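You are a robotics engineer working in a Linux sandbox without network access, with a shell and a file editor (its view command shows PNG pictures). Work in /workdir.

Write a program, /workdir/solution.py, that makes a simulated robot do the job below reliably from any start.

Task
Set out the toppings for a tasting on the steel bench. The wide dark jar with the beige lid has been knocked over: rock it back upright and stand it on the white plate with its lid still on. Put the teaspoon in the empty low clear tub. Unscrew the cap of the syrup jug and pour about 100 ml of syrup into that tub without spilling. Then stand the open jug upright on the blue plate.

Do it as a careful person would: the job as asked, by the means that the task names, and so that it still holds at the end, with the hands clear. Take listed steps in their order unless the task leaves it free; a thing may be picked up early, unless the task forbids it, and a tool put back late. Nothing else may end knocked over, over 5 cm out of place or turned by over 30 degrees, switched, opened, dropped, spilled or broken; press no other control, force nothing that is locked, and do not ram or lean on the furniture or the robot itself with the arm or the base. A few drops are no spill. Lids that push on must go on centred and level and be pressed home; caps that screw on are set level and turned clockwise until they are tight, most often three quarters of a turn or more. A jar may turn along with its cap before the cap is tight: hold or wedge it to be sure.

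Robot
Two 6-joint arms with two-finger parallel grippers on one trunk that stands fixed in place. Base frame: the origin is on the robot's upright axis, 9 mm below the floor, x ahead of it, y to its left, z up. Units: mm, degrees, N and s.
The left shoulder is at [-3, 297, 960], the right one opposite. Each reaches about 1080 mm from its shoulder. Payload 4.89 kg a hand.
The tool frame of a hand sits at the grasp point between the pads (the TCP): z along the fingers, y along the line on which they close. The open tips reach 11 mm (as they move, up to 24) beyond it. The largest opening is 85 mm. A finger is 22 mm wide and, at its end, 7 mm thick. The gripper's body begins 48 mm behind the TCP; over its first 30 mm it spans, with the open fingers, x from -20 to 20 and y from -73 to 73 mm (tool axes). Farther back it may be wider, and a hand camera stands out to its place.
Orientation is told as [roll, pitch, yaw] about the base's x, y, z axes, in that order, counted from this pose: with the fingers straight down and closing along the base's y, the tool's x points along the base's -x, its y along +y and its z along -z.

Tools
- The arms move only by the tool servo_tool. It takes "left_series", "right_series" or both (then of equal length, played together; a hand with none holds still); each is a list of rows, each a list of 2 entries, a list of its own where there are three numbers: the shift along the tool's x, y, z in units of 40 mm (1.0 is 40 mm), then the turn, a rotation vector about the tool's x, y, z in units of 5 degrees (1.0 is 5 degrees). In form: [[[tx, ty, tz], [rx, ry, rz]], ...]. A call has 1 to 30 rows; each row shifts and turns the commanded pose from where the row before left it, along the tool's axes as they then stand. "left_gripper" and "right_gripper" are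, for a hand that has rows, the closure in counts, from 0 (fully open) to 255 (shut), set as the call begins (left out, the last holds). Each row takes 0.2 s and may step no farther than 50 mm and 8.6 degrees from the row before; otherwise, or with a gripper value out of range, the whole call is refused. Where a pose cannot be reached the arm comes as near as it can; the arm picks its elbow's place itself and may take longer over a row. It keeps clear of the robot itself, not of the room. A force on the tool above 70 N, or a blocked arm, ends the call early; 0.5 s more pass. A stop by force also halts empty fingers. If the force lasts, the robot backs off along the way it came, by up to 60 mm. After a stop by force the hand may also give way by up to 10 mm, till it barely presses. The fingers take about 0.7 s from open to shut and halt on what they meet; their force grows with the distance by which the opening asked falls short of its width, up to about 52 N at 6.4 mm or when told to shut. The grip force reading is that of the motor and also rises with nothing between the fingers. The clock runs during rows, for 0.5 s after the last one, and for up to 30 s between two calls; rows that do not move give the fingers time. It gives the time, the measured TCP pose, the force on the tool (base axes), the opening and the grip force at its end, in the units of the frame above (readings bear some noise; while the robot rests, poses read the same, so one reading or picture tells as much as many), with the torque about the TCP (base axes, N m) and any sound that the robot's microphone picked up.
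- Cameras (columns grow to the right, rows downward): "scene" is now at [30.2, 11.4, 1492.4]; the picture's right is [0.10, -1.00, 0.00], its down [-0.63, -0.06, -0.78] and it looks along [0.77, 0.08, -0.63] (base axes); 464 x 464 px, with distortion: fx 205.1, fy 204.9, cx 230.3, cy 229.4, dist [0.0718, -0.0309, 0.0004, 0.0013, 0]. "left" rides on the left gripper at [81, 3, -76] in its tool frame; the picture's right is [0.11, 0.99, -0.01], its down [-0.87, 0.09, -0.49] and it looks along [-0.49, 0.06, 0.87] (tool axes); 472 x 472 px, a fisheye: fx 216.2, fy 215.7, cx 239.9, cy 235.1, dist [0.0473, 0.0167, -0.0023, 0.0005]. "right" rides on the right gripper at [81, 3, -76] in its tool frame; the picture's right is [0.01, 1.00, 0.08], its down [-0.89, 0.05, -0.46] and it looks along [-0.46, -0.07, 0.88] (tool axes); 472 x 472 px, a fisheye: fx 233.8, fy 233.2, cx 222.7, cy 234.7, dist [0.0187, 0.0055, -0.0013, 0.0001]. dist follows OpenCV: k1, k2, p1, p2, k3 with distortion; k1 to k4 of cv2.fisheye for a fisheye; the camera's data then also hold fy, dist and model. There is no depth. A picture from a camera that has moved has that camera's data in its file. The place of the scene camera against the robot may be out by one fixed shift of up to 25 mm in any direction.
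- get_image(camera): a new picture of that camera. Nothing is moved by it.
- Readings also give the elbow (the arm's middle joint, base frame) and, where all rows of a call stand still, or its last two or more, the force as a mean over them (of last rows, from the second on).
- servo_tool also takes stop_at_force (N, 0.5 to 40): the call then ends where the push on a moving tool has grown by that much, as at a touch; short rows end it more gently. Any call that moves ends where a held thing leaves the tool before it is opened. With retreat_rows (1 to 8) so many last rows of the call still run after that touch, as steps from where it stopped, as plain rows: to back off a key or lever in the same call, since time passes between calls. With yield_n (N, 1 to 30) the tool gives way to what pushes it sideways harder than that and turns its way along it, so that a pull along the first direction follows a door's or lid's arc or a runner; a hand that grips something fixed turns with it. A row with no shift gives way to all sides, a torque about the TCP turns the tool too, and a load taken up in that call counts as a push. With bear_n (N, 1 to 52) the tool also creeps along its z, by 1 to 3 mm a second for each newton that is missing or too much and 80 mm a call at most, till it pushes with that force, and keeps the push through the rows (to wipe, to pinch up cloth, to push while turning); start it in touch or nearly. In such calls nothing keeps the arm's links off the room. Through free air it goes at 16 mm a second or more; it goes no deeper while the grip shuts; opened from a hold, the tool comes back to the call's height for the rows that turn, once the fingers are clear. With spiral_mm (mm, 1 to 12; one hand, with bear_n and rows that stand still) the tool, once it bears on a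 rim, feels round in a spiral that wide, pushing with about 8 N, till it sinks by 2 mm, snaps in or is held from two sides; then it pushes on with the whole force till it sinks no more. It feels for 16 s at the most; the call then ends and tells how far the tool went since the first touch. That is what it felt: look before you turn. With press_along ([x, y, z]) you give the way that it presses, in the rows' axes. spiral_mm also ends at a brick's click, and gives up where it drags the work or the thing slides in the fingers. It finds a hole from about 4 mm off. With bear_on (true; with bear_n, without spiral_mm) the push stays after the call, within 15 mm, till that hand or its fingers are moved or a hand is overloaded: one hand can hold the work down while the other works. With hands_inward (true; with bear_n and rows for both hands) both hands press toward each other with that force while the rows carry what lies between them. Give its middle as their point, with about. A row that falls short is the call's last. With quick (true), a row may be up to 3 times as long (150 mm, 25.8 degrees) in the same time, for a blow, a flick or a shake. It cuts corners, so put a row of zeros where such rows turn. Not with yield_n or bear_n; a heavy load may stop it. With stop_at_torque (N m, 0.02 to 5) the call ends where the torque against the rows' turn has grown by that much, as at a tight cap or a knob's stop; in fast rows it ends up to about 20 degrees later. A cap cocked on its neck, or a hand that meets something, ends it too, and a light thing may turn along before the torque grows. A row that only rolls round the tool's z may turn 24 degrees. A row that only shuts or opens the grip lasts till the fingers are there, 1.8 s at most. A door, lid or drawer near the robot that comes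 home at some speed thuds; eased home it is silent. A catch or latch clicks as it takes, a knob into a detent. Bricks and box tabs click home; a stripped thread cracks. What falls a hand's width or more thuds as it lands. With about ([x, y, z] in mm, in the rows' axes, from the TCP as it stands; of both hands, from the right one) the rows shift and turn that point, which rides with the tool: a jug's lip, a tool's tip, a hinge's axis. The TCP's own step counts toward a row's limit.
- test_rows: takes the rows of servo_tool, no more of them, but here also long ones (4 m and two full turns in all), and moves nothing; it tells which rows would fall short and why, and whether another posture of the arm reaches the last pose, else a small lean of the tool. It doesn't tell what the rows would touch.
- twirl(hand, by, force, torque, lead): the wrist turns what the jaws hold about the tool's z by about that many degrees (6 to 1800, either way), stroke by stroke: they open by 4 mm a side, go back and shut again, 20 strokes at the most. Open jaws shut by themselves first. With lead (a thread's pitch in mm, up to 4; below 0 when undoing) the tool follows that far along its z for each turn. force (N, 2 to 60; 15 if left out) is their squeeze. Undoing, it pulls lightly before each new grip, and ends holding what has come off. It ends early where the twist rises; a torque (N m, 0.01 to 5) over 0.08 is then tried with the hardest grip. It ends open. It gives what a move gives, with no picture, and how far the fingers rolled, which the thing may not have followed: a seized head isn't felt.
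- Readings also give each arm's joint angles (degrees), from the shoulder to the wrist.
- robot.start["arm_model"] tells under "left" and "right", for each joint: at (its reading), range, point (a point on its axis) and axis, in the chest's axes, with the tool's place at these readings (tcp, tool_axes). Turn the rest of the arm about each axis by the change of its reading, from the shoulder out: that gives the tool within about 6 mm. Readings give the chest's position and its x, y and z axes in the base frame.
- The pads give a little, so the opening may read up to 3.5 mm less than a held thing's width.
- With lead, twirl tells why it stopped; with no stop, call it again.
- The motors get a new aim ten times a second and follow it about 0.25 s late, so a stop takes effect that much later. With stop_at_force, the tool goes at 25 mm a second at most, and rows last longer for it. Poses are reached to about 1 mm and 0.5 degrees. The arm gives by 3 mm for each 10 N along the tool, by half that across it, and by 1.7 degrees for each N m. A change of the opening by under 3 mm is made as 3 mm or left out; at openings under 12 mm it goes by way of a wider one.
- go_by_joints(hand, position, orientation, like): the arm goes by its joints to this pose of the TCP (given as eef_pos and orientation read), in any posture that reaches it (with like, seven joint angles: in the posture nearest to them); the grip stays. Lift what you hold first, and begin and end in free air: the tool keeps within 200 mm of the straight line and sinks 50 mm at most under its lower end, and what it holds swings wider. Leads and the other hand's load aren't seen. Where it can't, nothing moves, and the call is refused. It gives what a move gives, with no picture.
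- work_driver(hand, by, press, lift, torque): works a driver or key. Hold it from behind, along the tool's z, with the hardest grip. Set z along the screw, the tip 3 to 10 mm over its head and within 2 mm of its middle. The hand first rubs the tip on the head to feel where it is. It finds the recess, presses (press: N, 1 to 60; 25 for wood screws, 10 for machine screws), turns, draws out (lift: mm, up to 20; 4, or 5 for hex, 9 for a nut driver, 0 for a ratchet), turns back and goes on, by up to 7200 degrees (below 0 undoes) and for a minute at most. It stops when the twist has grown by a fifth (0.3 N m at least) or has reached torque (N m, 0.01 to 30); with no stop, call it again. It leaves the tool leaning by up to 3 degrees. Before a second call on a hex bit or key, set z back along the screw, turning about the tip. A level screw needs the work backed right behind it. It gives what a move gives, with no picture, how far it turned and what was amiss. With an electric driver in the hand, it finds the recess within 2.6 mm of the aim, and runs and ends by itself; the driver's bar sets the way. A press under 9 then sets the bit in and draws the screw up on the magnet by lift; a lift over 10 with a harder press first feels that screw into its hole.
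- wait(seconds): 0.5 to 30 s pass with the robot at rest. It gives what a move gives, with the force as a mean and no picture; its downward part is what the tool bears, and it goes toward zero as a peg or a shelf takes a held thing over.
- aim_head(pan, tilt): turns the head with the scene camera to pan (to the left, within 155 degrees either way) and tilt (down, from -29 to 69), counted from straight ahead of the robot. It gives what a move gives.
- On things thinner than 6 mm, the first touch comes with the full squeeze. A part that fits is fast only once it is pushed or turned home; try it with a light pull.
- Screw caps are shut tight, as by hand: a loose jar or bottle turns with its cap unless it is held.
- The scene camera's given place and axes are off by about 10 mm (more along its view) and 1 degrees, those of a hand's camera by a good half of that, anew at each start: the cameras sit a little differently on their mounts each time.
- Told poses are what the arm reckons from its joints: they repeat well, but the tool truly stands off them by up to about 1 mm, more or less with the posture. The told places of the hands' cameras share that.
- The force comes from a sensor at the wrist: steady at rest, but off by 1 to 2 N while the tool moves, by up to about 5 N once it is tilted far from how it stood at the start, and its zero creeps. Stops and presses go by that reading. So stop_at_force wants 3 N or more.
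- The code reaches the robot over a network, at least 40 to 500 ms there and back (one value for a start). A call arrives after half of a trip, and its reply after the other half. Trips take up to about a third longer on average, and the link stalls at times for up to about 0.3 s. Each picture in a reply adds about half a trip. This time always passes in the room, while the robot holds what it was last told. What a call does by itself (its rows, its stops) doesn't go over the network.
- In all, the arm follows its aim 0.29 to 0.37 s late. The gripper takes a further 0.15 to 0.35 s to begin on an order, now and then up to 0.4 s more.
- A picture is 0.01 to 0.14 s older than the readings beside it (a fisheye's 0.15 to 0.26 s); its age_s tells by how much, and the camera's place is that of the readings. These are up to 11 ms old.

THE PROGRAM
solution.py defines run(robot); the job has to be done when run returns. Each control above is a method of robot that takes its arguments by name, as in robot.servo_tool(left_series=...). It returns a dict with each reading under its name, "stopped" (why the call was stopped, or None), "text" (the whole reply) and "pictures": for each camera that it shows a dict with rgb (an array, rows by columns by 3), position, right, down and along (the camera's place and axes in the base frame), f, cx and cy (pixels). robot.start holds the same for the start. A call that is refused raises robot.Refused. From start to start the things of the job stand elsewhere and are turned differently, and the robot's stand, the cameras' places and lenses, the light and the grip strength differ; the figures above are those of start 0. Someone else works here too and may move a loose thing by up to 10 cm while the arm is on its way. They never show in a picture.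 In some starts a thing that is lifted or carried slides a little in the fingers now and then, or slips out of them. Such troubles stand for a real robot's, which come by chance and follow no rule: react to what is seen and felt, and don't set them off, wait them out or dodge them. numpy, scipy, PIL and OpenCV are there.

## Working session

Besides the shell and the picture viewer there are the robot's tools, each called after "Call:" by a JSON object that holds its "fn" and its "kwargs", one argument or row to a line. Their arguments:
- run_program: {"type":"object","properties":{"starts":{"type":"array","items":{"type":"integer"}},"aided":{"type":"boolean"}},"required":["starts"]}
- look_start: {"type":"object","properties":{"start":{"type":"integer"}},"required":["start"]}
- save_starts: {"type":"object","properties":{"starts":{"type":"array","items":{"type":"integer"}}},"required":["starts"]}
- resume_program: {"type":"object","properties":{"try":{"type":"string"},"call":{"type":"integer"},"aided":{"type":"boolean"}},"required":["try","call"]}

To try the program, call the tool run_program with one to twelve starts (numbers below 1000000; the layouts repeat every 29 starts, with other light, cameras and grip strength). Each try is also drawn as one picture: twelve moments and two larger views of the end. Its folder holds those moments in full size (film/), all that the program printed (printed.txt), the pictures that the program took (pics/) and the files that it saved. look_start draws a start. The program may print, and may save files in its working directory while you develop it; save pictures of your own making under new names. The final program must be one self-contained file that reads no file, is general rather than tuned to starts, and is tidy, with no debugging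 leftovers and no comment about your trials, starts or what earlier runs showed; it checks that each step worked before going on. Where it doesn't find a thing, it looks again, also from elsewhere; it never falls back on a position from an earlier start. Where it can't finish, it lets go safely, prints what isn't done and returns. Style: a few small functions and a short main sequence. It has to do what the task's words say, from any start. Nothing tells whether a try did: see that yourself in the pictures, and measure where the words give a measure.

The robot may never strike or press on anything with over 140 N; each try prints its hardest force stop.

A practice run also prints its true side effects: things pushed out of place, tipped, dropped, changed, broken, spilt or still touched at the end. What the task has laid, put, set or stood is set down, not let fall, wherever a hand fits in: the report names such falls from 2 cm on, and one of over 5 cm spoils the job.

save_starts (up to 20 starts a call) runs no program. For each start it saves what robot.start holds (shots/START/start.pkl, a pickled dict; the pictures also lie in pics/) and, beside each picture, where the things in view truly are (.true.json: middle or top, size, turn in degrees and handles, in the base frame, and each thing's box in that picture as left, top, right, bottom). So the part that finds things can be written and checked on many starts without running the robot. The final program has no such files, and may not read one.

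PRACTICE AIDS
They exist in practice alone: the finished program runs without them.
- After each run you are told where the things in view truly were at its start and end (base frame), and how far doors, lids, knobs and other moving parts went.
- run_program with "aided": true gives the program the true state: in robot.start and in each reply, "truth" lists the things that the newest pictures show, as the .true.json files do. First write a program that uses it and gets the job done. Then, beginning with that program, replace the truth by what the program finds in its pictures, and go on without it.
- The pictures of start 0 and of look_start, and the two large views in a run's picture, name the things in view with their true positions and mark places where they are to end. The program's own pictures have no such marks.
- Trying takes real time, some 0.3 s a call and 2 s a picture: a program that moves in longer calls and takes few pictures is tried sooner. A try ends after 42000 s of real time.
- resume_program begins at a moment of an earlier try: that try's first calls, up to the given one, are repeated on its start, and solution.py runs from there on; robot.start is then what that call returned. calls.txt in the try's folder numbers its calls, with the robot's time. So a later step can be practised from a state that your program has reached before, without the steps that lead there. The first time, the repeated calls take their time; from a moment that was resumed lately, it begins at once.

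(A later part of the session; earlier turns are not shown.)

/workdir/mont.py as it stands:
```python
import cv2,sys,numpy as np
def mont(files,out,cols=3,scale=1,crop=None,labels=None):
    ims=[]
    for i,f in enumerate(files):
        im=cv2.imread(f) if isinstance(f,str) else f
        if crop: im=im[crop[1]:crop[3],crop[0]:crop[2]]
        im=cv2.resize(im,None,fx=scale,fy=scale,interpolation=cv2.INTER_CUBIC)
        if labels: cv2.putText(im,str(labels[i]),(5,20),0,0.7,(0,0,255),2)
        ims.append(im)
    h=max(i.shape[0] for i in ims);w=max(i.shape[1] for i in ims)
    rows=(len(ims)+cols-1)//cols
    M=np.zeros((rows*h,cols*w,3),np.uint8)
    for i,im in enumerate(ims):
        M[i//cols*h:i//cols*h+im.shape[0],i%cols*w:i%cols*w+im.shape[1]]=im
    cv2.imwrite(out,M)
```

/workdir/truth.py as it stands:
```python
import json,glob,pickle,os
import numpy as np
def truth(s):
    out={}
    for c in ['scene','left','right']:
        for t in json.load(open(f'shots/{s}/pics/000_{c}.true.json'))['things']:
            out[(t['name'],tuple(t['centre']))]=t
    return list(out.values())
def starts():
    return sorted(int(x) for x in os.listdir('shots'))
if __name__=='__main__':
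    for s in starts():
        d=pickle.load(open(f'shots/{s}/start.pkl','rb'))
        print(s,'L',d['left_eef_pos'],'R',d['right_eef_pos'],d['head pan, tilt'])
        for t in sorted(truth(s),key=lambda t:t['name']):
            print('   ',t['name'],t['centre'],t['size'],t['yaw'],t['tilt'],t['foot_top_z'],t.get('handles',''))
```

View /workdir/tmp/m1.png

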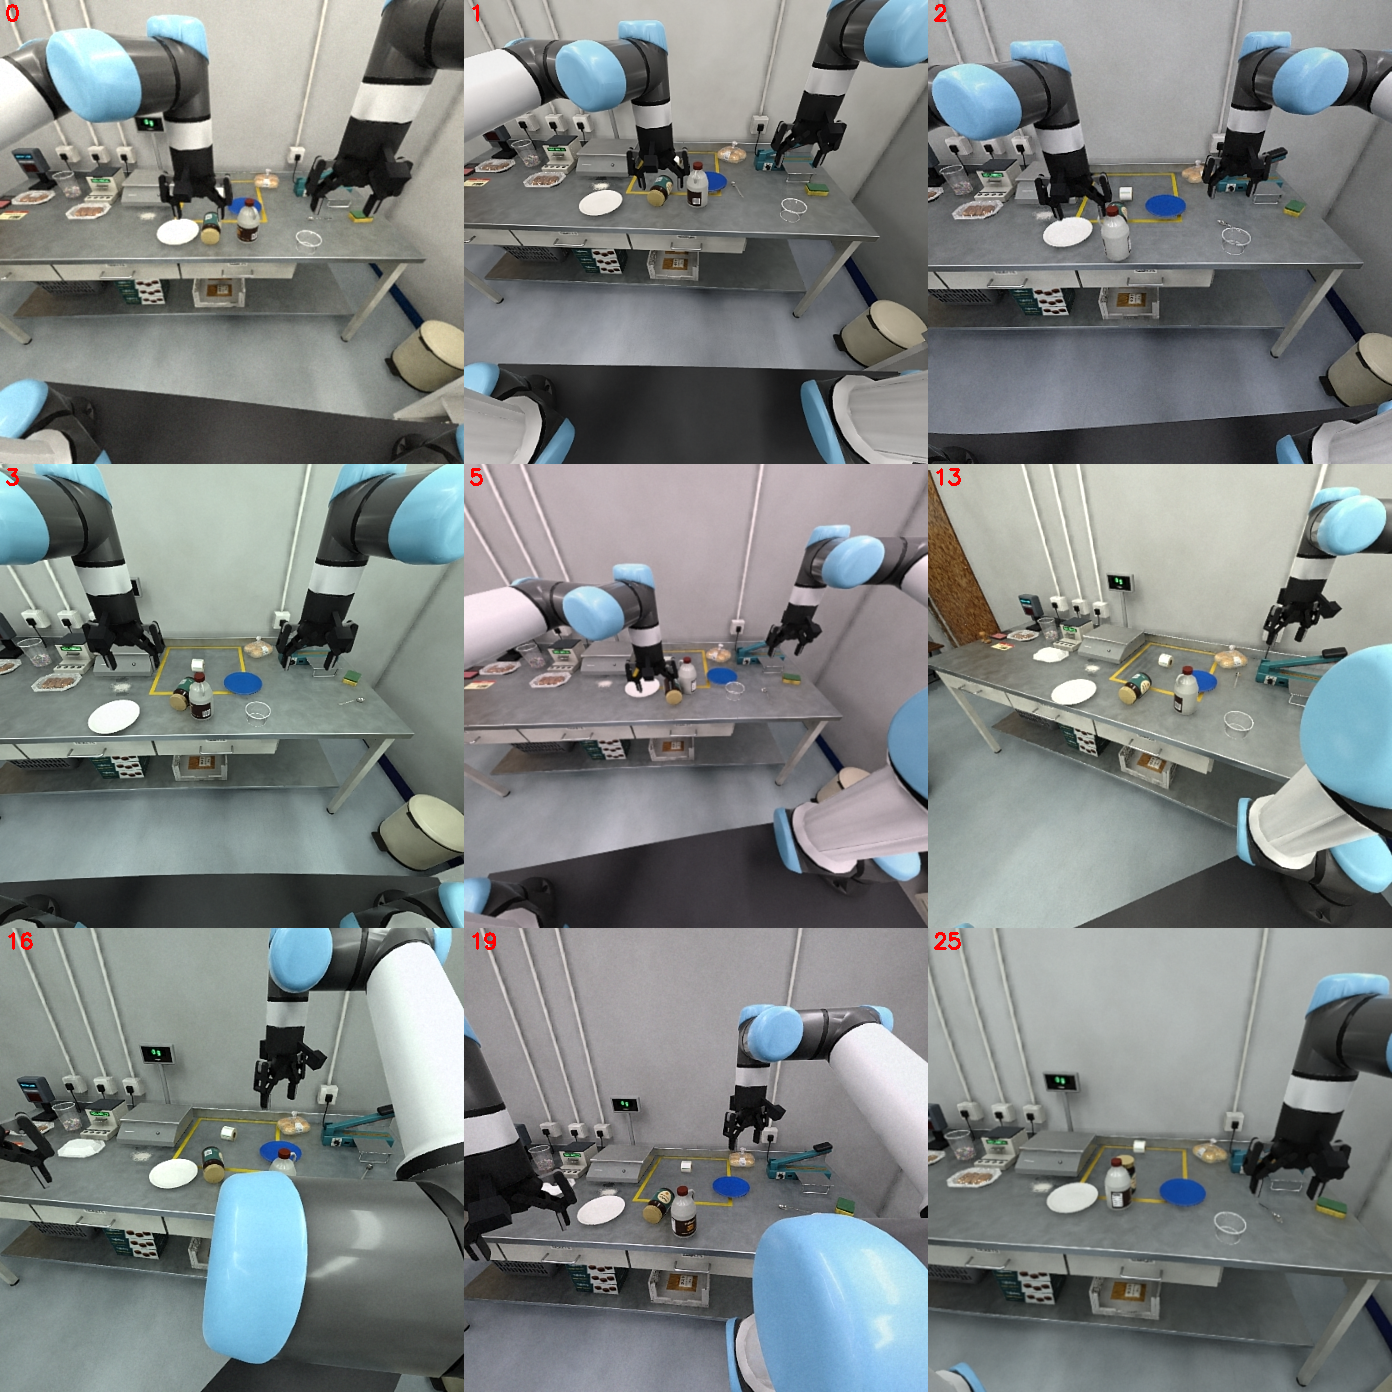

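View /workdir/tmp/m2.png

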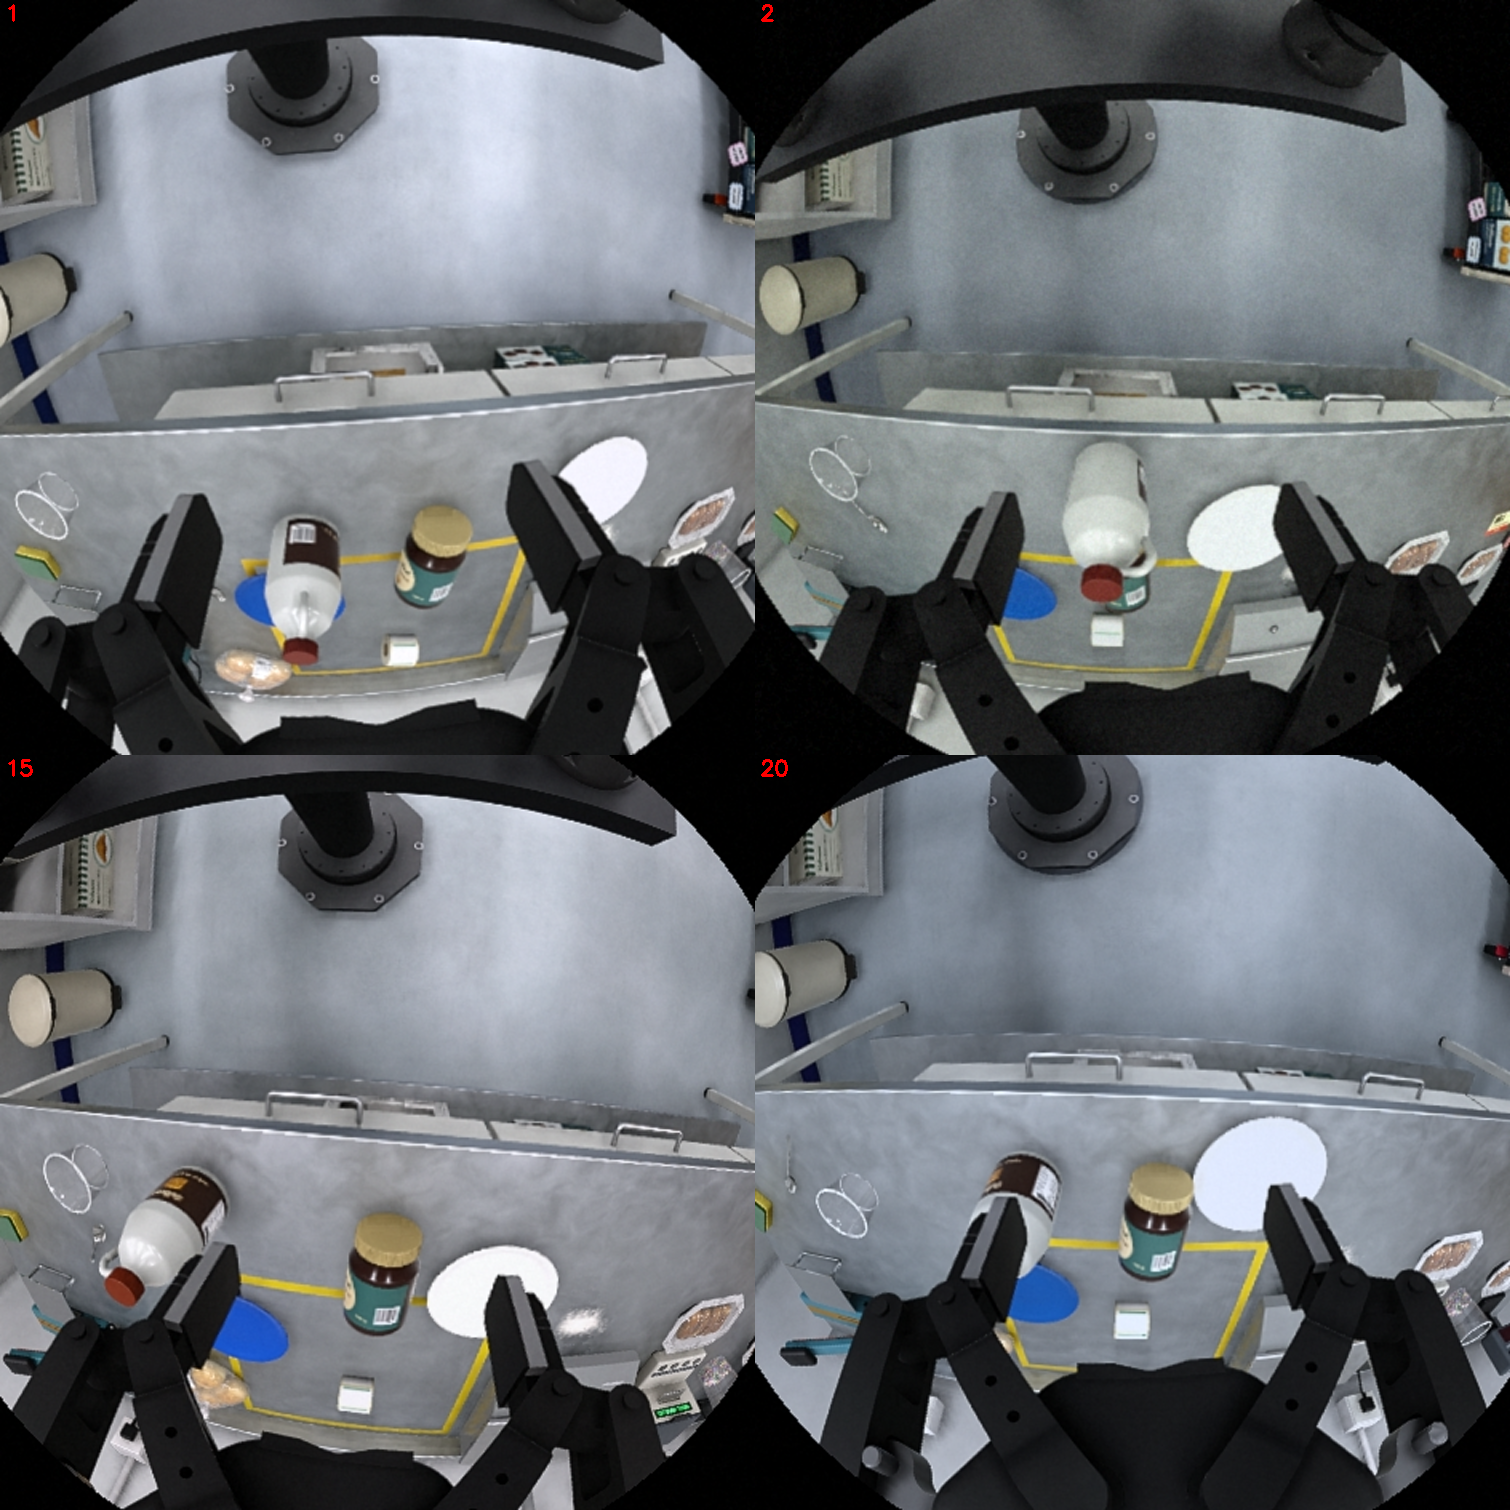

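```bash
cd /workdir; cat > t_kin.py <<'E'
import pickle,numpy as np
from scipy.spatial.transform import Rotation as Ro
np.set_printoptions(precision=2,suppress=True)
for s in [0,5,16]:
    d=pickle.load(open(f'shots/{s}/start.pkl','rb'))
    for h in ['left','right']:
        m=d['arm_model'][h]
        R=np.eye(3);t=np.zeros(3);P=[];A=[]
        for q,p,a in zip(m['at'],m['point'],m['axis']):
            p=np.array(p);a=np.array(a)
            if not a.any(): continue
            P.append(R@p+t);A.append(R@a)
            r=Ro.from_rotvec(A[-1]/np.linalg.norm(A[-1])*np.radians(-q)).as_matrix()
            R=r@R;t=r@(t-P[-1])+P[-1]
        print(s,h);print(np.c_[np.array(P),np.array(A)]);print('tcp',R@m['tcp']+t,(R@np.array(m['tool_axes']).T).T.tolist() and (R@np.array(m['tool_axes']).T).T.round(3).tolist(), m['range'])
    print(d['chest position'],d['chest axes'])
E
python3 t_kin.py; python3 -c "
import pickle,glob,numpy as np
from scipy.spatial.transform import Rotation as Ro
np.set_printoptions(precision=2,suppress=True)
from truth import starts
R0=np.diag([-1.,1,-1])
for s in starts()[:14]:
    d=pickle.load(open(f'shots/{s}/start.pkl','rb'))
    o=[]
    for h in ['left','right']:
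        R=Ro.from_euler('xyz',d[h+'_orientation'],degrees=True).as_matrix()@R0
        c=d['pictures'][h]
        o.append((R.T@(c['position']-d[h+'_eef_pos']),R.T@c['along'],c['f'],c['rgb'].shape[0]))
    print(s,*o[0],'|',*o[1],'|',d['pictures']['scene']['f'],d['pictures']['scene']['rgb'].shape,d['pictures']['scene']['position'])
"
```

```text
0 left
[[ 60.   420.     0.     0.     0.    -1.  ]
 [ 59.95 282.03   0.     0.     1.     0.  ]
 [ 59.96 413.03 424.98   0.     1.    -0.  ]
 [ 59.94 412.97 817.01  -0.    -1.     0.  ]
 [ 59.9  286.   817.01   1.    -0.     0.  ]
 [159.91 185.97 817.04   0.     1.    -0.  ]]
tcp [159.91  43.97 816.99] [[-1.0, 0.0, -0.0], [0.0, -0.0, -1.0], [-0.0, -1.0, 0.0]] [[-170.0, 170.0], [-95.0, 112.0], [0.0, 0.0], [2.0, 164.0], [-66.0, 273.0], [-170.0, 170.0], [-175.0, 175.0]]
0 right
[[  60.   -420.      0.      0.      0.      1.  ]
 [  60.01 -282.01    0.     -0.      1.      0.  ]
 [  60.04 -413.05  424.97   -0.      1.      0.  ]
 [  60.01 -413.04  816.96    0.     -1.     -0.  ]
 [  59.98 -286.02  816.96   -1.     -0.      0.  ]
 [ 160.05 -185.99  816.98   -0.      1.      0.  ]]
tcp [160.01 -43.99 816.92] [[-1.0, -0.0, 0.0], [0.0, -0.0, 1.0], [-0.0, 1.0, 0.0]] [[-170.0, 170.0], [-95.0, 112.0], [0.0, 0.0], [2.0, 164.0], [-66.0, 273.0], [-170.0, 170.0], [-175.0, 175.0]]
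[0.2, 0.1, 959.8] [[1.0, 0.0001, 0.0], [-0.0001, 1.0, 0.0], [0.0, 0.0, 1.0]]
5 left
[[ 60.   420.     0.     0.     0.    -1.  ]
 [ 60.   281.98   0.     0.     1.     0.  ]
 [ 60.03 413.05 424.97   0.     1.     0.  ]
 [ 59.98 413.   816.94  -0.    -1.     0.  ]
 [ 60.03 286.03 816.94   1.    -0.    -0.  ]
 [159.96 185.95 816.99   0.     1.    -0.  ]]
tcp [159.98  43.95 817.  ] [[-1.0, 0.0, 0.0], [-0.0, -0.0, -1.0], [-0.0, -1.0, 0.0]] [[-170.0, 170.0], [-95.0, 112.0], [0.0, 0.0], [2.0, 164.0], [-66.0, 273.0], [-170.0, 170.0], [-175.0, 175.0]]
5 right
[[  60.   -420.      0.      0.      0.      1.  ]
 [  59.98 -282.05    0.     -0.      1.      0.  ]
 [  59.99 -412.98  424.99   -0.      1.     -0.  ]
 [  59.93 -413.01  817.01    0.     -1.      0.  ]
 [  59.86 -286.    817.01   -1.     -0.     -0.  ]
 [ 159.91 -186.    817.02   -0.      1.     -0.  ]]
tcp [159.82 -43.9  817.01] [[-1.0, -0.0, 0.0], [0.0, 0.0, 1.0], [-0.0, 1.0, -0.0]] [[-170.0, 170.0], [-95.0, 112.0], [0.0, 0.0], [2.0, 164.0], [-66.0, 273.0], [-170.0, 170.0], [-175.0, 175.0]]
[-0.1, -0.1, 959.8] [[1.0, 0.0, 0.0], [0.0, 1.0, 0.0], [0.0, 0.0, 1.0]]
16 left
[[ 60.   420.     0.     0.     0.    -1.  ]
 [ 60.05 282.01   0.     0.     1.     0.  ]
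 [ 60.01 413.04 424.96   0.     1.     0.  ]
 [ 59.9  413.01 816.95  -0.    -1.     0.  ]
 [ 59.91 286.04 816.95   1.    -0.    -0.  ]
 [159.86 186.03 816.99   0.     1.    -0.  ]]
tcp [159.91  43.93 817.03] [[-1.0, 0.0, 0.0], [-0.0, -0.0, -1.0], [-0.0, -1.0, 0.0]] [[-170.0, 170.0], [-95.0, 112.0], [0.0, 0.0], [2.0, 164.0], [-66.0, 273.0], [-170.0, 170.0], [-175.0, 175.0]]
16 right
[[  60.   -420.      0.      0.      0.      1.  ]
 [  60.01 -281.96    0.     -0.      1.      0.  ]
 [  60.03 -413.01  424.98   -0.      1.      0.  ]
 [  59.9  -413.01  816.9     0.     -1.     -0.  ]
 [  60.02 -286.    816.9    -1.     -0.     -0.  ]
 [ 159.99 -185.92  816.91   -0.      1.     -0.  ]]
tcp [159.93 -43.92 816.89] [[-1.0, -0.0, -0.0], [-0.0, 0.0, 1.0], [-0.0, 1.0, -0.0]] [[-170.0, 170.0], [-95.0, 112.0], [0.0, 0.0], [2.0, 164.0], [-66.0, 273.0], [-170.0, 170.0], [-175.0, 175.0]]
[-0.0, -0.0, 960.0] [[1.0, 0.0001, 0.0], [-0.0001, 1.0, 0.0], [0.0, 0.0, 1.0]]
0 [ 80.6   2.7 -75.6] [-0.49  0.06  0.87] 216.2 472 | [ 79.62   2.54 -76.17] [-0.46 -0.07  0.88] 233.8 472 | 205.1 (464, 464, 3) [  30.2   11.4 1492.4]
1 [ 78.5    2.26 -74.5 ] [-0.45  0.04  0.89] 244.8 472 | [ 82.87   6.2  -76.54] [-0.47  0.05  0.88] 228.6 472 | 209.5 (464, 464, 3) [  25.1    2.6 1482.9]
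2 [ 83.66  -3.71 -79.25] [-0.36 -0.01  0.93] 225.5 472 | [ 74.11  -4.37 -74.9 ] [-0.4  -0.06  0.92] 240.1 472 | 232.3 (464, 464, 3) [  29.4   -6.3 1490.3]
3 [ 80.83   0.39 -73.46] [-0.45 -0.01  0.89] 240.3 472 | [ 82.    -3.92 -79.21] [-0.4  -0.04  0.92] 240.5 472 | 209.8 (464, 464, 3) [  29.6    0.2 1490.4]
4 [ 81.7  -1.6 -73. ] [-0.39 -0.02  0.92] 229.1 472 | [ 76.8   0.8 -74.3] [-0.37  0.06  0.93] 240.5 472 | 164.8 (464, 464, 3) [  32.2   13.9 1497. ]
5 [ 85.1  -1.3 -76.6] [-0.36 -0.02  0.93] 235.7 472 | [ 76.   2. -76.] [-0.47  0.05  0.88] 229.8 472 | 175.3 (464, 464, 3) [  26.4  -13.5 1486.1]
6 [ 81.2   1.7 -76.3] [-0.42  0.    0.91] 247.1 472 | [ 78.7   2.8 -74.7] [-0.36 -0.01  0.93] 238.4 472 | 172.9 (464, 464, 3) [  37.1   -4.7 1506.4]
8 [ 80.87   1.94 -75.04] [-0.35 -0.04  0.94] 241.8 472 | [ 75.5   3.  -74.5] [-0.47 -0.02  0.88] 236.0 472 | 182.0 (464, 464, 3) [  27.1   -2.9 1486. ]
9 [ 79.6  -5.6 -77.3] [-0.37  0.04  0.93] 222.7 472 | [ 75.   -3.1 -74. ] [-0.38  0.07  0.92] 224.6 472 | 203.0 (464, 464, 3) [  34.4    1.6 1499.9]
12 [ 80.9   1.4 -75.8] [-0.4  -0.02  0.91] 224.4 472 | [ 73.5   4.4 -74.1] [-0.42  0.01  0.91] 211.6 472 | 182.1 (464, 464, 3) [  36.    -1.1 1503.3]
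13 [ 81.6   2.4 -76.7] [-0.4   0.    0.92] 229.3 472 | [ 74.2   4.3 -75.7] [-0.44 -0.01  0.9 ] 229.8 472 | 217.2 (464, 464, 3) [  27.4  -36.5 1497.2]
14 [ 81.9   3.2 -75.1] [-0.5   0.02  0.87] 234.8 472 | [ 76.9  -4.8 -79.1] [-0.36 -0.04  0.93] 227.5 472 | 221.2 (464, 464, 3) [  28.2   12.5 1488.9]
15 [ 84.4   3.  -78.8] [-0.39 -0.07  0.92] 241.2 472 | [ 75.5   2.  -74.8] [-0.49  0.01  0.87] 218.0 472 | 219.2 (464, 464, 3) [  29.3    8.5 1490.4]
16 [ 83.3    2.47 -74.1 ] [-0.39 -0.03  0.92] 249.6 472 | [ 83.6   6.  -77.1] [-0.49  0.07  0.87] 225.7 472 | 239.1 (464, 464, 3) [   1.6  -83.8 1501.6]
```

```bash
cd /workdir; mkdir -p dev; cat > dev/base.py <<'E'
import numpy as np, cv2, pickle, time
from scipy.spatial.transform import Rotation as Rot
np.set_printoptions(precision=2,suppress=True,linewidth=160)
UP=np.array([0,0,1.])
DOWN=np.diag([-1.,1,-1])
def unit(v): v=np.asarray(v,float); return v/np.linalg.norm(v)
def turn(axis,deg): return Rot.from_rotvec(unit(axis)*np.radians(deg)).as_matrix()
def heading(deg): return np.array([np.cos(np.radians(deg)),np.sin(np.radians(deg)),0])
def frame(z,x):
    z=unit(z); x=unit(np.asarray(x,float)-np.dot(x,z)*z); return np.c_[x,np.cross(z,x),z]
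LIM=np.array([[-170,170],[-95,112],[2,164],[-66,273],[-170,170],[-175,175]],float)
RZERO=np.array([[-1,0,0],[0,0,-1],[0,-1,0.]])
MIR=np.diag([1.,-1,1])
def fk(hand,q):
    R1=turn(UP,-q[0]);Y=[0,1,0]
    phi=q[1]+q[2]-q[3]
    e=turn(Y,q[1])@[0,0,425];w1=e+turn(Y,q[1]+q[2])@[0,0,392];w2=w1+turn(Y,phi)@[100,0,0]
    R=R1@turn(Y,phi)@turn([1,0,0],q[4])@turn(Y,q[5])@RZERO
    p=np.array([60,420,960])+R1@(w2+[0,-134,0])+242*R[:,2]
    return (p,R) if hand=='left' else (MIR@p,MIR@R@MIR)
def ik(hand,p,R):
    if hand=='right': p,R=MIR@p,MIR@R@MIR
    w=p-242*R[:,2]-[60,420,960]
    r=np.hypot(w[0],w[1])
    if r<135: return []
    q1=-np.degrees(np.arctan2(w[1],w[0])+np.arcsin(134/r))
    R1=turn(UP,-q1);w=R1.T@w
    a,b,c=Rot.from_matrix(R1.T@R@RZERO.T).as_euler('YXY',degrees=True)
    out=[]
    for phi,q5,q6 in ((a,b,c),(a+180,-b,c+180)):
        u,z=w[0]-100*np.cos(np.radians(phi)),w[2]+100*np.sin(np.radians(phi))
        c3=(u*u+z*z-425**2-392**2)/(2*425*392)
        if abs(c3)>1: continue
        q3=np.arccos(c3);q2=np.degrees(np.arctan2(u,z)-np.arctan2(392*np.sin(q3),425+392*c3));q3=np.degrees(q3)
        q=np.array([q1,q2,q3,(q2+q3-phi+76)%360-76,q5,(q6+180)%360-180])
        if (q>=LIM[:,0]).all() and (q<=LIM[:,1]).all(): out.append(q)
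    return out
def euler(R): return [float(a) for a in Rot.from_matrix(R@DOWN).as_euler('xyz',degrees=True)]
class Bot:
    def __init__(s,robot):
        s.r=robot;s.last=robot.start;s.shots=[]
    def do(s,name,**k):
        s.last=getattr(s.r,name)(**k); return s.last
    def pose(s,h):
        return np.array(s.last[h+'_eef_pos']),Rot.from_euler('xyz',s.last[h+'_orientation'],degrees=True).as_matrix()@DOWN
    def joints(s,h): return np.delete(np.array(s.last[h+'_joint angles']),2)
    def rows(s,h,way,step=40,ang=7):
        p,R=s.pose(h);rows=[]
        for p1,R1 in way:
            rv=Rot.from_matrix(R.T@R1).as_rotvec(degrees=True)
            n=max(1,int(np.ceil(max(np.linalg.norm(p1-p)/step,np.linalg.norm(rv)/ang))))
            d=(p1-p)/n;dR=Rot.from_rotvec(rv/n,degrees=True).as_matrix()
            for i in range(n):
                rows.append([(R.T@d/40).tolist(),(rv/n/5).tolist()]);R=R@dR
            p=np.array(p1,float)
        return rows
    def move(s,h,*way,step=40,ang=7,grip=None,**k):
        rows=s.rows(h,way,step,ang)
        if grip is not None:k[h+'_gripper']=grip
        for i in range(0,len(rows),30):
            r=s.do('servo_tool',**{h+'_series':rows[i:i+30]},**k)
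            if r['stopped']: print('STOPPED',r['stopped']);break
        return r
    def grip(s,h,c,n=1):
        return s.do('servo_tool',**{h+'_series':[[[0,0,0],[0,0,0]]]*n,h+'_gripper':c})
    def jump(s,h,p,R,q=None):
        k={} if q is None else dict(like=[float(a) for a in np.insert(q,2,0)])
        return s.do('go_by_joints',hand=h,position=[float(a) for a in p],orientation=euler(R),**k)
    def shot(s,c,tag=''):
        r=s.do('get_image',camera=c);im=dict(r['pictures'][c]);im['cam']=c;im['tag']=tag;im['truth']=r.get('truth')
        for h in('left','right'): im[h]=s.pose(h)
        s.shots.append(im);return im
    def dump(s,name='shots.pkl'): pickle.dump(s.shots,open(name,'wb'))
    def cam_in_tool(s,h):
        c=s.r.start['pictures'][h];st=s.r.start
        p=np.array(st[h+'_eef_pos']);R=Rot.from_euler('xyz',st[h+'_orientation'],degrees=True).as_matrix()@DOWN
        return R.T@(c['position']-p)
    def info(s,h,tag=''):
        l=s.last;print(tag,h,'t',l['time_s'],l[h+'_eef_pos'],l[h+'_orientation'],'F',l[h+'_force'],'T',l[h+'_wrist_torque'],'open',l[h+'_opening'],'gf',l[h+'_grasp_force'],l['stopped'])
def things(r):
    return {t['name']:t for t in r['truth']}
E
cat > dev/e1.py <<'E'
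def run(robot):
    b=Bot(robot)
    import os;print(os.getcwd(),os.listdir('.'))
    print(robot.start['truth'])
    for h in('left','right'):
        print(fk(h,b.joints(h)),b.pose(h),ik(h,*b.pose(h)),b.joints(h))
    z0=856
    jug=np.array([738,-64,z0]);jar=np.array([805,205,z0]);tub=np.array([727,-280,z0]);sp=np.array([899,-322,z0])
    def look(h,target,dist,az,tilt,tag):
        R=turn(UP,az)@turn([0,1,0],-tilt)@DOWN
        p=target-R[:,2]*dist-R@b.cam_in_tool(h)
        print(tag,p,ik(h,p,R))
        r=b.move(h,(p,R));b.info(h,tag)
        b.shot(h,tag)
        return r
    r=look('left',jar+[0,0,46],260,0,0,'jar top');print(r['text'],r.keys(),r['pictures'].keys())
    look('left',jar+[0,0,46],260,-60,30,'jar side')
    b.move('left',(np.array([500,400,1250]),DOWN))
    look('right',tub,300,0,0,'tub top')
    look('right',sp,220,0,0,'spoon top')
    look('right',sp,220,55,40,'spoon side')
    b.move('right',(np.array([750,-200,1200]),DOWN))
    look('right',jug+[0,0,205],200,0,0,'jug top')
    look('right',jug+[0,0,160],250,0,45,'jug 45')
    look('right',jug+[0,0,160],220,0,75,'jug 75')
    look('right',jug+[0,0,160],220,45,70,'jug 70')
    b.move('right',(np.array([500,-400,1250]),DOWN))
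    b.shot('scene')
    b.dump()
E
cat dev/base.py dev/e1.py > solution.py
```

```text
(no output)
```

Call:
{"fn": "run_program", "kwargs": {
  "starts": [15],
  "aided": true
}}

```text
start 15: the program crashed; ended at 3 s after 2 calls; force stops 0; side effects: none; picture: runs/004_start15/film.png
truly, at the start (base frame, mm): hazelnut spread jar middle [805.0, 205.0, 902.0], turned 88.0 degrees; side plate middle [852.0, 377.0, 866.0], turned 140.0 degrees; maple syrup jug middle [738.0, -68.0, 959.0], turned -87.0 degrees; portion tub middle [727.0, -280.0, 887.0], turned -41.0 degrees; side plate middle [1018.0, -38.0, 866.0], turned -48.0 degrees; teaspoon middle [899.0, -322.0, 864.0], turned 145.0 degrees; jug cap middle [738.0, -64.0, 1055.0], turned -52.0 degrees; jar lid middle [735.0, 208.0, 902.0], turned 88.0 degrees
truly, at the end (base frame, mm): hazelnut spread jar middle [805.0, 205.0, 902.0], turned 88.0 degrees; side plate middle [852.0, 377.0, 866.0], turned 140.0 degrees; maple syrup jug middle [738.0, -68.0, 959.0], turned -87.0 degrees; portion tub middle [727.0, -280.0, 887.0], turned -41.0 degrees; side plate middle [1018.0, -38.0, 866.0], turned -48.0 degrees; teaspoon middle [899.0, -322.0, 864.0], turned 145.0 degrees; jar lid middle [735.0, 208.0, 902.0], turned 88.0 degrees; jug cap middle [738.0, -64.0, 1055.0], turned -52.0 degrees; label roll middle [1146.0, 190.0, 893.0], turned 90.0 degrees; sample drawer middle [804.0, 81.0, 733.0], slid to 0.0 (shut 0.0, open 360.0); shop scale tare button middle [1061.0, 529.0, 921.0], slid to -0.0 (shut 0.0, open 2.0)
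truly, parts that move: sample drawer slides from 0 (shut) to 360 (open) mm: 0 at the start, 0 to 0 on the way, 0 at the end; shop scale tare button slides from 0 (shut) to 2 (open) mm: -0 at the start, -0 to -0 on the way, -0 at the end
'centre': [738.0, -68.0, 959.0], 'size': [108.0, 98.0, 205.0], 'yaw': -87.0, 'tilt': 0, 'foot_top_z': [856.0, 1061.0]}, {'name': 'portion tub', 'centre': [727.0, -280.0, 887.0], 'size': [100.0, 98.0, 60.0], 'yaw': -41.0, 'tilt': 0, 'foot_top_z': [856.0, 917.0]}, {'name': 'side plate', 'centre': [1018.0, -38.0, 866.0], 'size': [200.0, 197.0, 20.0], 'yaw': -48.0, 'tilt': 0, 'foot_top_z': [856.0, 876.0]}, {'name': 'teaspoon', 'centre': [899.0, -322.0, 864.0], 'size': [140.0, 29.0, 14.0], 'yaw': 145.0, 'tilt': 0, 'foot_top_z': [856.0, 871.0], 'handles': [[915.0, -333.0, 863.0]]}, {'name': 'jug cap', 'centre': [738.0, -64.0, 1055.0], 'size': [41.0, 41.0, 20.0], 'yaw': -52.0, 'tilt': 0, 'foot_top_z': [1045.0, 1065.0]}, {'name': 'jar lid', 'centre': [735.0, 208.0, 902.0], 'size': [81.0, 81.0, 21.0], 'yaw': 88.0, 'tilt': 90, 'foot_top_z': [856.0, 948.0]}]
(array([ 527.55,  189.93, 1198.63]), array([[-1.,  0., -0.],
       [-0.,  1., -0.],
       [ 0., -0., -1.]])) (array([ 527.5,  190.1, 1198.9]), array([[-1.,  0.,  0.],
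       [ 0.,  1.,  0.],
       [ 0.,  0., -1.]])) [array([11.28,  2.09, 79.67, 81.76, 90.  , 11.28]), array([  11.28,   33.05,   38.4 ,  251.45,  -90.  , -168.72])] [11.3  2.1 79.7 81.8 90.  11.3]
(array([ 548.96, -265.39, 1194.3 ]), array([[-1., -0.,  0.],
       [ 0.,  1.,  0.],
       [-0.,  0., -1.]])) (array([ 549.3, -265.3, 1193.9]), array([[-1.,  0.,  0.],
       [ 0.,  1.,  0.],
       [ 0.,  0., -1.]])) [array([ 2.41,  0.9 , 81.63, 82.53, 90.  ,  2.41])] [ 2.4  0.8 81.7 82.6 90.   2.4]
jar top [ 889.4  202.  1083.2] []
jar top left t 2.8 [871.4, 202.2, 1086.8] [-0.1, -0.1, 0.0] F [0.9, 0.0, -0.3] T [0.0, 0.13, 0.0] open 85.1 gf 0.1 None
Traceback (most recent call last):
  File "solution.py", line 97, in run
    r=look('left',jar+[0,0,46],260,0,0,'jar top');print(r['text'],r.keys(),r['pictures'].keys())
  File "solution.py", line 95, in look
    b.shot(h,tag)
    ~~~~~~^^^^^^^
  File "solution.py", line 71, in shot
    for h in('left','right'): im[h]=s.pose(h)
                                    ~~~~~~^^^
  File "solution.py", line 45, in pose
    return np.array(s.last[h+'_eef_pos']),Rot.from_euler('xyz',s.last[h+'_orientation'],degrees=True).as_matrix()@DOWN
                    ~~~~~~^^^^^^^^^^^^^^
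KeyError: 'left_eef_pos'
```

```bash
cd /workdir; sed -i "s/r=s.do('get_image',camera=c)/r=s.r.get_image(camera=c)/" dev/base.py; sed -i "s/print(robot.start\['truth'\])//" dev/e1.py; cat dev/base.py dev/e1.py > solution.py; ls runs/004_start15 runs/004_start15/*/; cat runs/004_start15/calls.txt | cut -c1-300; head -c 600 runs/004_start15/printed.txt
```

```text
runs/004_start15:
calls.txt
film
film.png
pics
printed.txt
solution.py

runs/004_start15/film/:
00_0s.png
01_0s.png
02_0s.png
03_0s.png
04_0s.png
05_0s.png
06_3s.png
07_3s.png
08_3s.png
09_3s.png
10_3s.png
11_3s.png

runs/004_start15/pics/:
000_left.json
000_left.png
000_right.json
000_right.png
000_scene.json
000_scene.png
002_left.json
002_left.png
1 2.8 s servo_tool
2 2.9 s get_image
/workdir/runs/004_start15 ['.link', 'solution.py', 'printed.txt', 'pics']
[{'name': 'hazelnut spread jar', 'centre': [805.0, 205.0, 902.0], 'size': [92.0, 92.0, 155.0], 'yaw': 88.0, 'tilt': 90, 'foot_top_z': [849.0, 955.0]}, {'name': 'side plate', 'centre': [852.0, 377.0, 866.0], 'size': [200.0, 197.0, 20.0], 'yaw': 140.0, 'tilt': 0, 'foot_top_z': [856.0, 876.0]}, {'name': 'maple syrup jug', 'centre': [738.0, -68.0, 959.0], 'size': [108.0, 98.0, 205.0], 'yaw': -87.0, 'tilt': 0, 'foot_top_z': [856.0, 1061.0]}, {'name': 'portion tub', 'centre': [727.0, -280.0, 887.0], 'size': [100.0, 98.0, 60.0]
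```

Call:
{"fn": "run_program", "kwargs": {
  "starts": [15],
  "aided": true
}}

```text
start 15: the program ran to its end; ended at 32 s after 22 calls; force stops 0; side effects: none; picture: runs/005_start15/film.png
truly, at the start (base frame, mm): hazelnut spread jar middle [805.0, 205.0, 902.0], turned 88.0 degrees; side plate middle [852.0, 377.0, 866.0], turned 140.0 degrees; maple syrup jug middle [738.0, -68.0, 959.0], turned -87.0 degrees; portion tub middle [727.0, -280.0, 887.0], turned -41.0 degrees; side plate middle [1018.0, -38.0, 866.0], turned -48.0 degrees; teaspoon middle [899.0, -322.0, 864.0], turned 145.0 degrees; jug cap middle [738.0, -64.0, 1055.0], turned -52.0 degrees; jar lid middle [735.0, 208.0, 902.0], turned 88.0 degrees
truly, at the end (base frame, mm): hazelnut spread jar middle [805.0, 205.0, 902.0], turned 88.0 degrees; side plate middle [852.0, 377.0, 866.0], turned 140.0 degrees; maple syrup jug middle [738.0, -68.0, 959.0], turned -87.0 degrees; portion tub middle [727.0, -280.0, 887.0], turned -41.0 degrees; side plate middle [1018.0, -38.0, 866.0], turned -48.0 degrees; teaspoon middle [899.0, -322.0, 864.0], turned 145.0 degrees
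truly, parts that move: sample drawer slides from 0 (shut) to 360 (open) mm: 0 at the start, 0 to 0 on the way, 0 at the end; shop scale tare button slides from 0 (shut) to 2 (open) mm: -0 at the start, -0 to -0 on the way, -0 at the end; sealer time dial turns from 0 (shut) to 180 (open) degrees: 0 at the start, 0 to 0 on the way, 0 at the end; sealer arm turns from 0 (shut) to 20 (open) degrees: -0 at the start, -0 to -0 on the way, -0 at the end
bow: [66.0, -413.0, 1385.2]
left joints allow a turn about the tool's z of: [180.0, -170.0]
chest position: [-0.1, 0.3, 959.9]
chest axes: [[1.0, 0.0, 0.0], [0.0, 1.0, -0.0001], [0.0, 0.0001, 1.0]]
head pan, tilt: [4.2, 40.1] dict_keys(['stopped', 'text', 'time_s', 'left_eef_pos', 'left_orientation', 'left_force', 'left_wrist_torque', 'left_opening', 'left_grasp_force', 'left_joint angles', 'left_elbow', 'left hand out of reach, approached as far as the arm can', 'right_eef_pos', 'right_orientation', 'right_force', 'right_wrist_torque', 'right_opening', 'right_grasp_force', 'right_joint angles', 'right_elbow', "left joints allow a turn about the tool's z of", 'chest position', 'chest axes', 'head pan, tilt', 'truth', 'pictures']) dict_keys([])
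jar side [ 793.65  218.66 1101.12] [array([ -3.2 ,  25.4 ,  73.17, 113.16,  63.49, -59.75])]
jar side left t 5.8 [793.3, 218.4, 1101.2] [-0.1, -29.8, -60.1] F [-0.9, 1.4, -0.4] T [-0.2, -0.1, 0.07] open 85.1 gf 0.1 None
tub top [ 802.5 -282.  1081.2] [array([ 0.31, 36.33, 50.63, 86.96, 90.  ,  0.31])]
tub top right t 10.8 [802.2, -281.8, 1080.9] [0.0, 0.1, 0.0] F [-0.2, -0.1, 0.3] T [0.02, -0.05, 0.01] open 85.1 gf 0.2 None
spoon top [ 974.5 -324.  1001.2] []
spoon top right t 12.6 [921.8, -312.3, 1025.4] [0.0, -0.4, 0.0] F [-0.3, -0.8, 0.1] T [0.09, -0.05, 0.02] open 85.1 gf 0.1 None
spoon side [ 880.28 -352.22 1015.76] [array([-15.19,  36.71,  72.18, 124.76,  52.79, -64.82])]
spoon side right t 15.6 [880.8, -352.2, 1016.5] [-0.1, -40.0, 54.9] F [0.0, 0.5, 0.3] T [-0.09, -0.01, -0.03] open 85.1 gf 0.0 None
jug top [ 813.5  -66.  1186.2] []
jug top right t 20.9 [782.1, -130.9, 1192.0] [0.2, -0.1, 0.3] F [0.3, -0.3, 0.4] T [0.03, 0.04, 0.01] open 85.1 gf 0.0 None
jug 45 [ 667.5   -66.   1193.27] [array([ 25.25,  11.88,  89.68, 143.69, 107.56,  18.45])]
jug 45 right t 23.3 [667.4, -66.2, 1193.1] [-0.2, -45.1, -0.1] F [1.4, -0.1, 1.0] T [0.04, 0.25, -0.01] open 85.1 gf 0.1 None
jug 75 [ 617.29  -66.   1126.51] [array([ 31.35,  19.67, 113.16, 205.41, 120.17,   8.96]), array([  31.35,   14.73,   88.01,   -4.68, -120.17, -171.04])]
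jug 75 right t 25.4 [618.1, -65.7, 1126.7] [1.0, -74.8, -1.1] F [2.2, -0.3, 1.2] T [0.02, 0.26, 0.0] open 85.1 gf 0.1 None
jug 70 [ 661.19 -143.63 1136.61] [array([ -2.41,  11.16, 117.64, 190.53,  46.22, -20.41]), array([ -2.41,  13.08,  86.69, -18.5 , -46.22, 159.59])]
jug 70 right t 28.6 [660.1, -142.6, 1136.8] [-0.8, -70.2, 45.7] F [1.3, -0.3, 1.3] T [-0.15, 0.17, 0.11] open 85.1 gf 0.1 None
```

```bash
cd /workdir; cat > show.py <<'E'
import pickle,sys,cv2,numpy as np
from mont import mont
def load(run,name='shots.pkl'): return pickle.load(open(f'runs/{run}/{name}','rb'))
def bgr(s): return np.ascontiguousarray(s['rgb'][...,::-1])
if __name__=='__main__':
    S=load(sys.argv[1]); idx=eval(sys.argv[2]) if len(sys.argv)>2 else range(len(S))
    cols=int(sys.argv[3]) if len(sys.argv)>3 else 3; sc=float(sys.argv[4]) if len(sys.argv)>4 else 1
    crop=eval(sys.argv[5]) if len(sys.argv)>5 else None
    mont([bgr(S[i]) for i in idx],'tmp/m.png',cols,sc,crop,labels=[f"{i} {S[i].get('tag','')}" for i in idx])
E
python3 show.py 005_start15 "range(9)" 3 1.1
```

```text
(no output)
```

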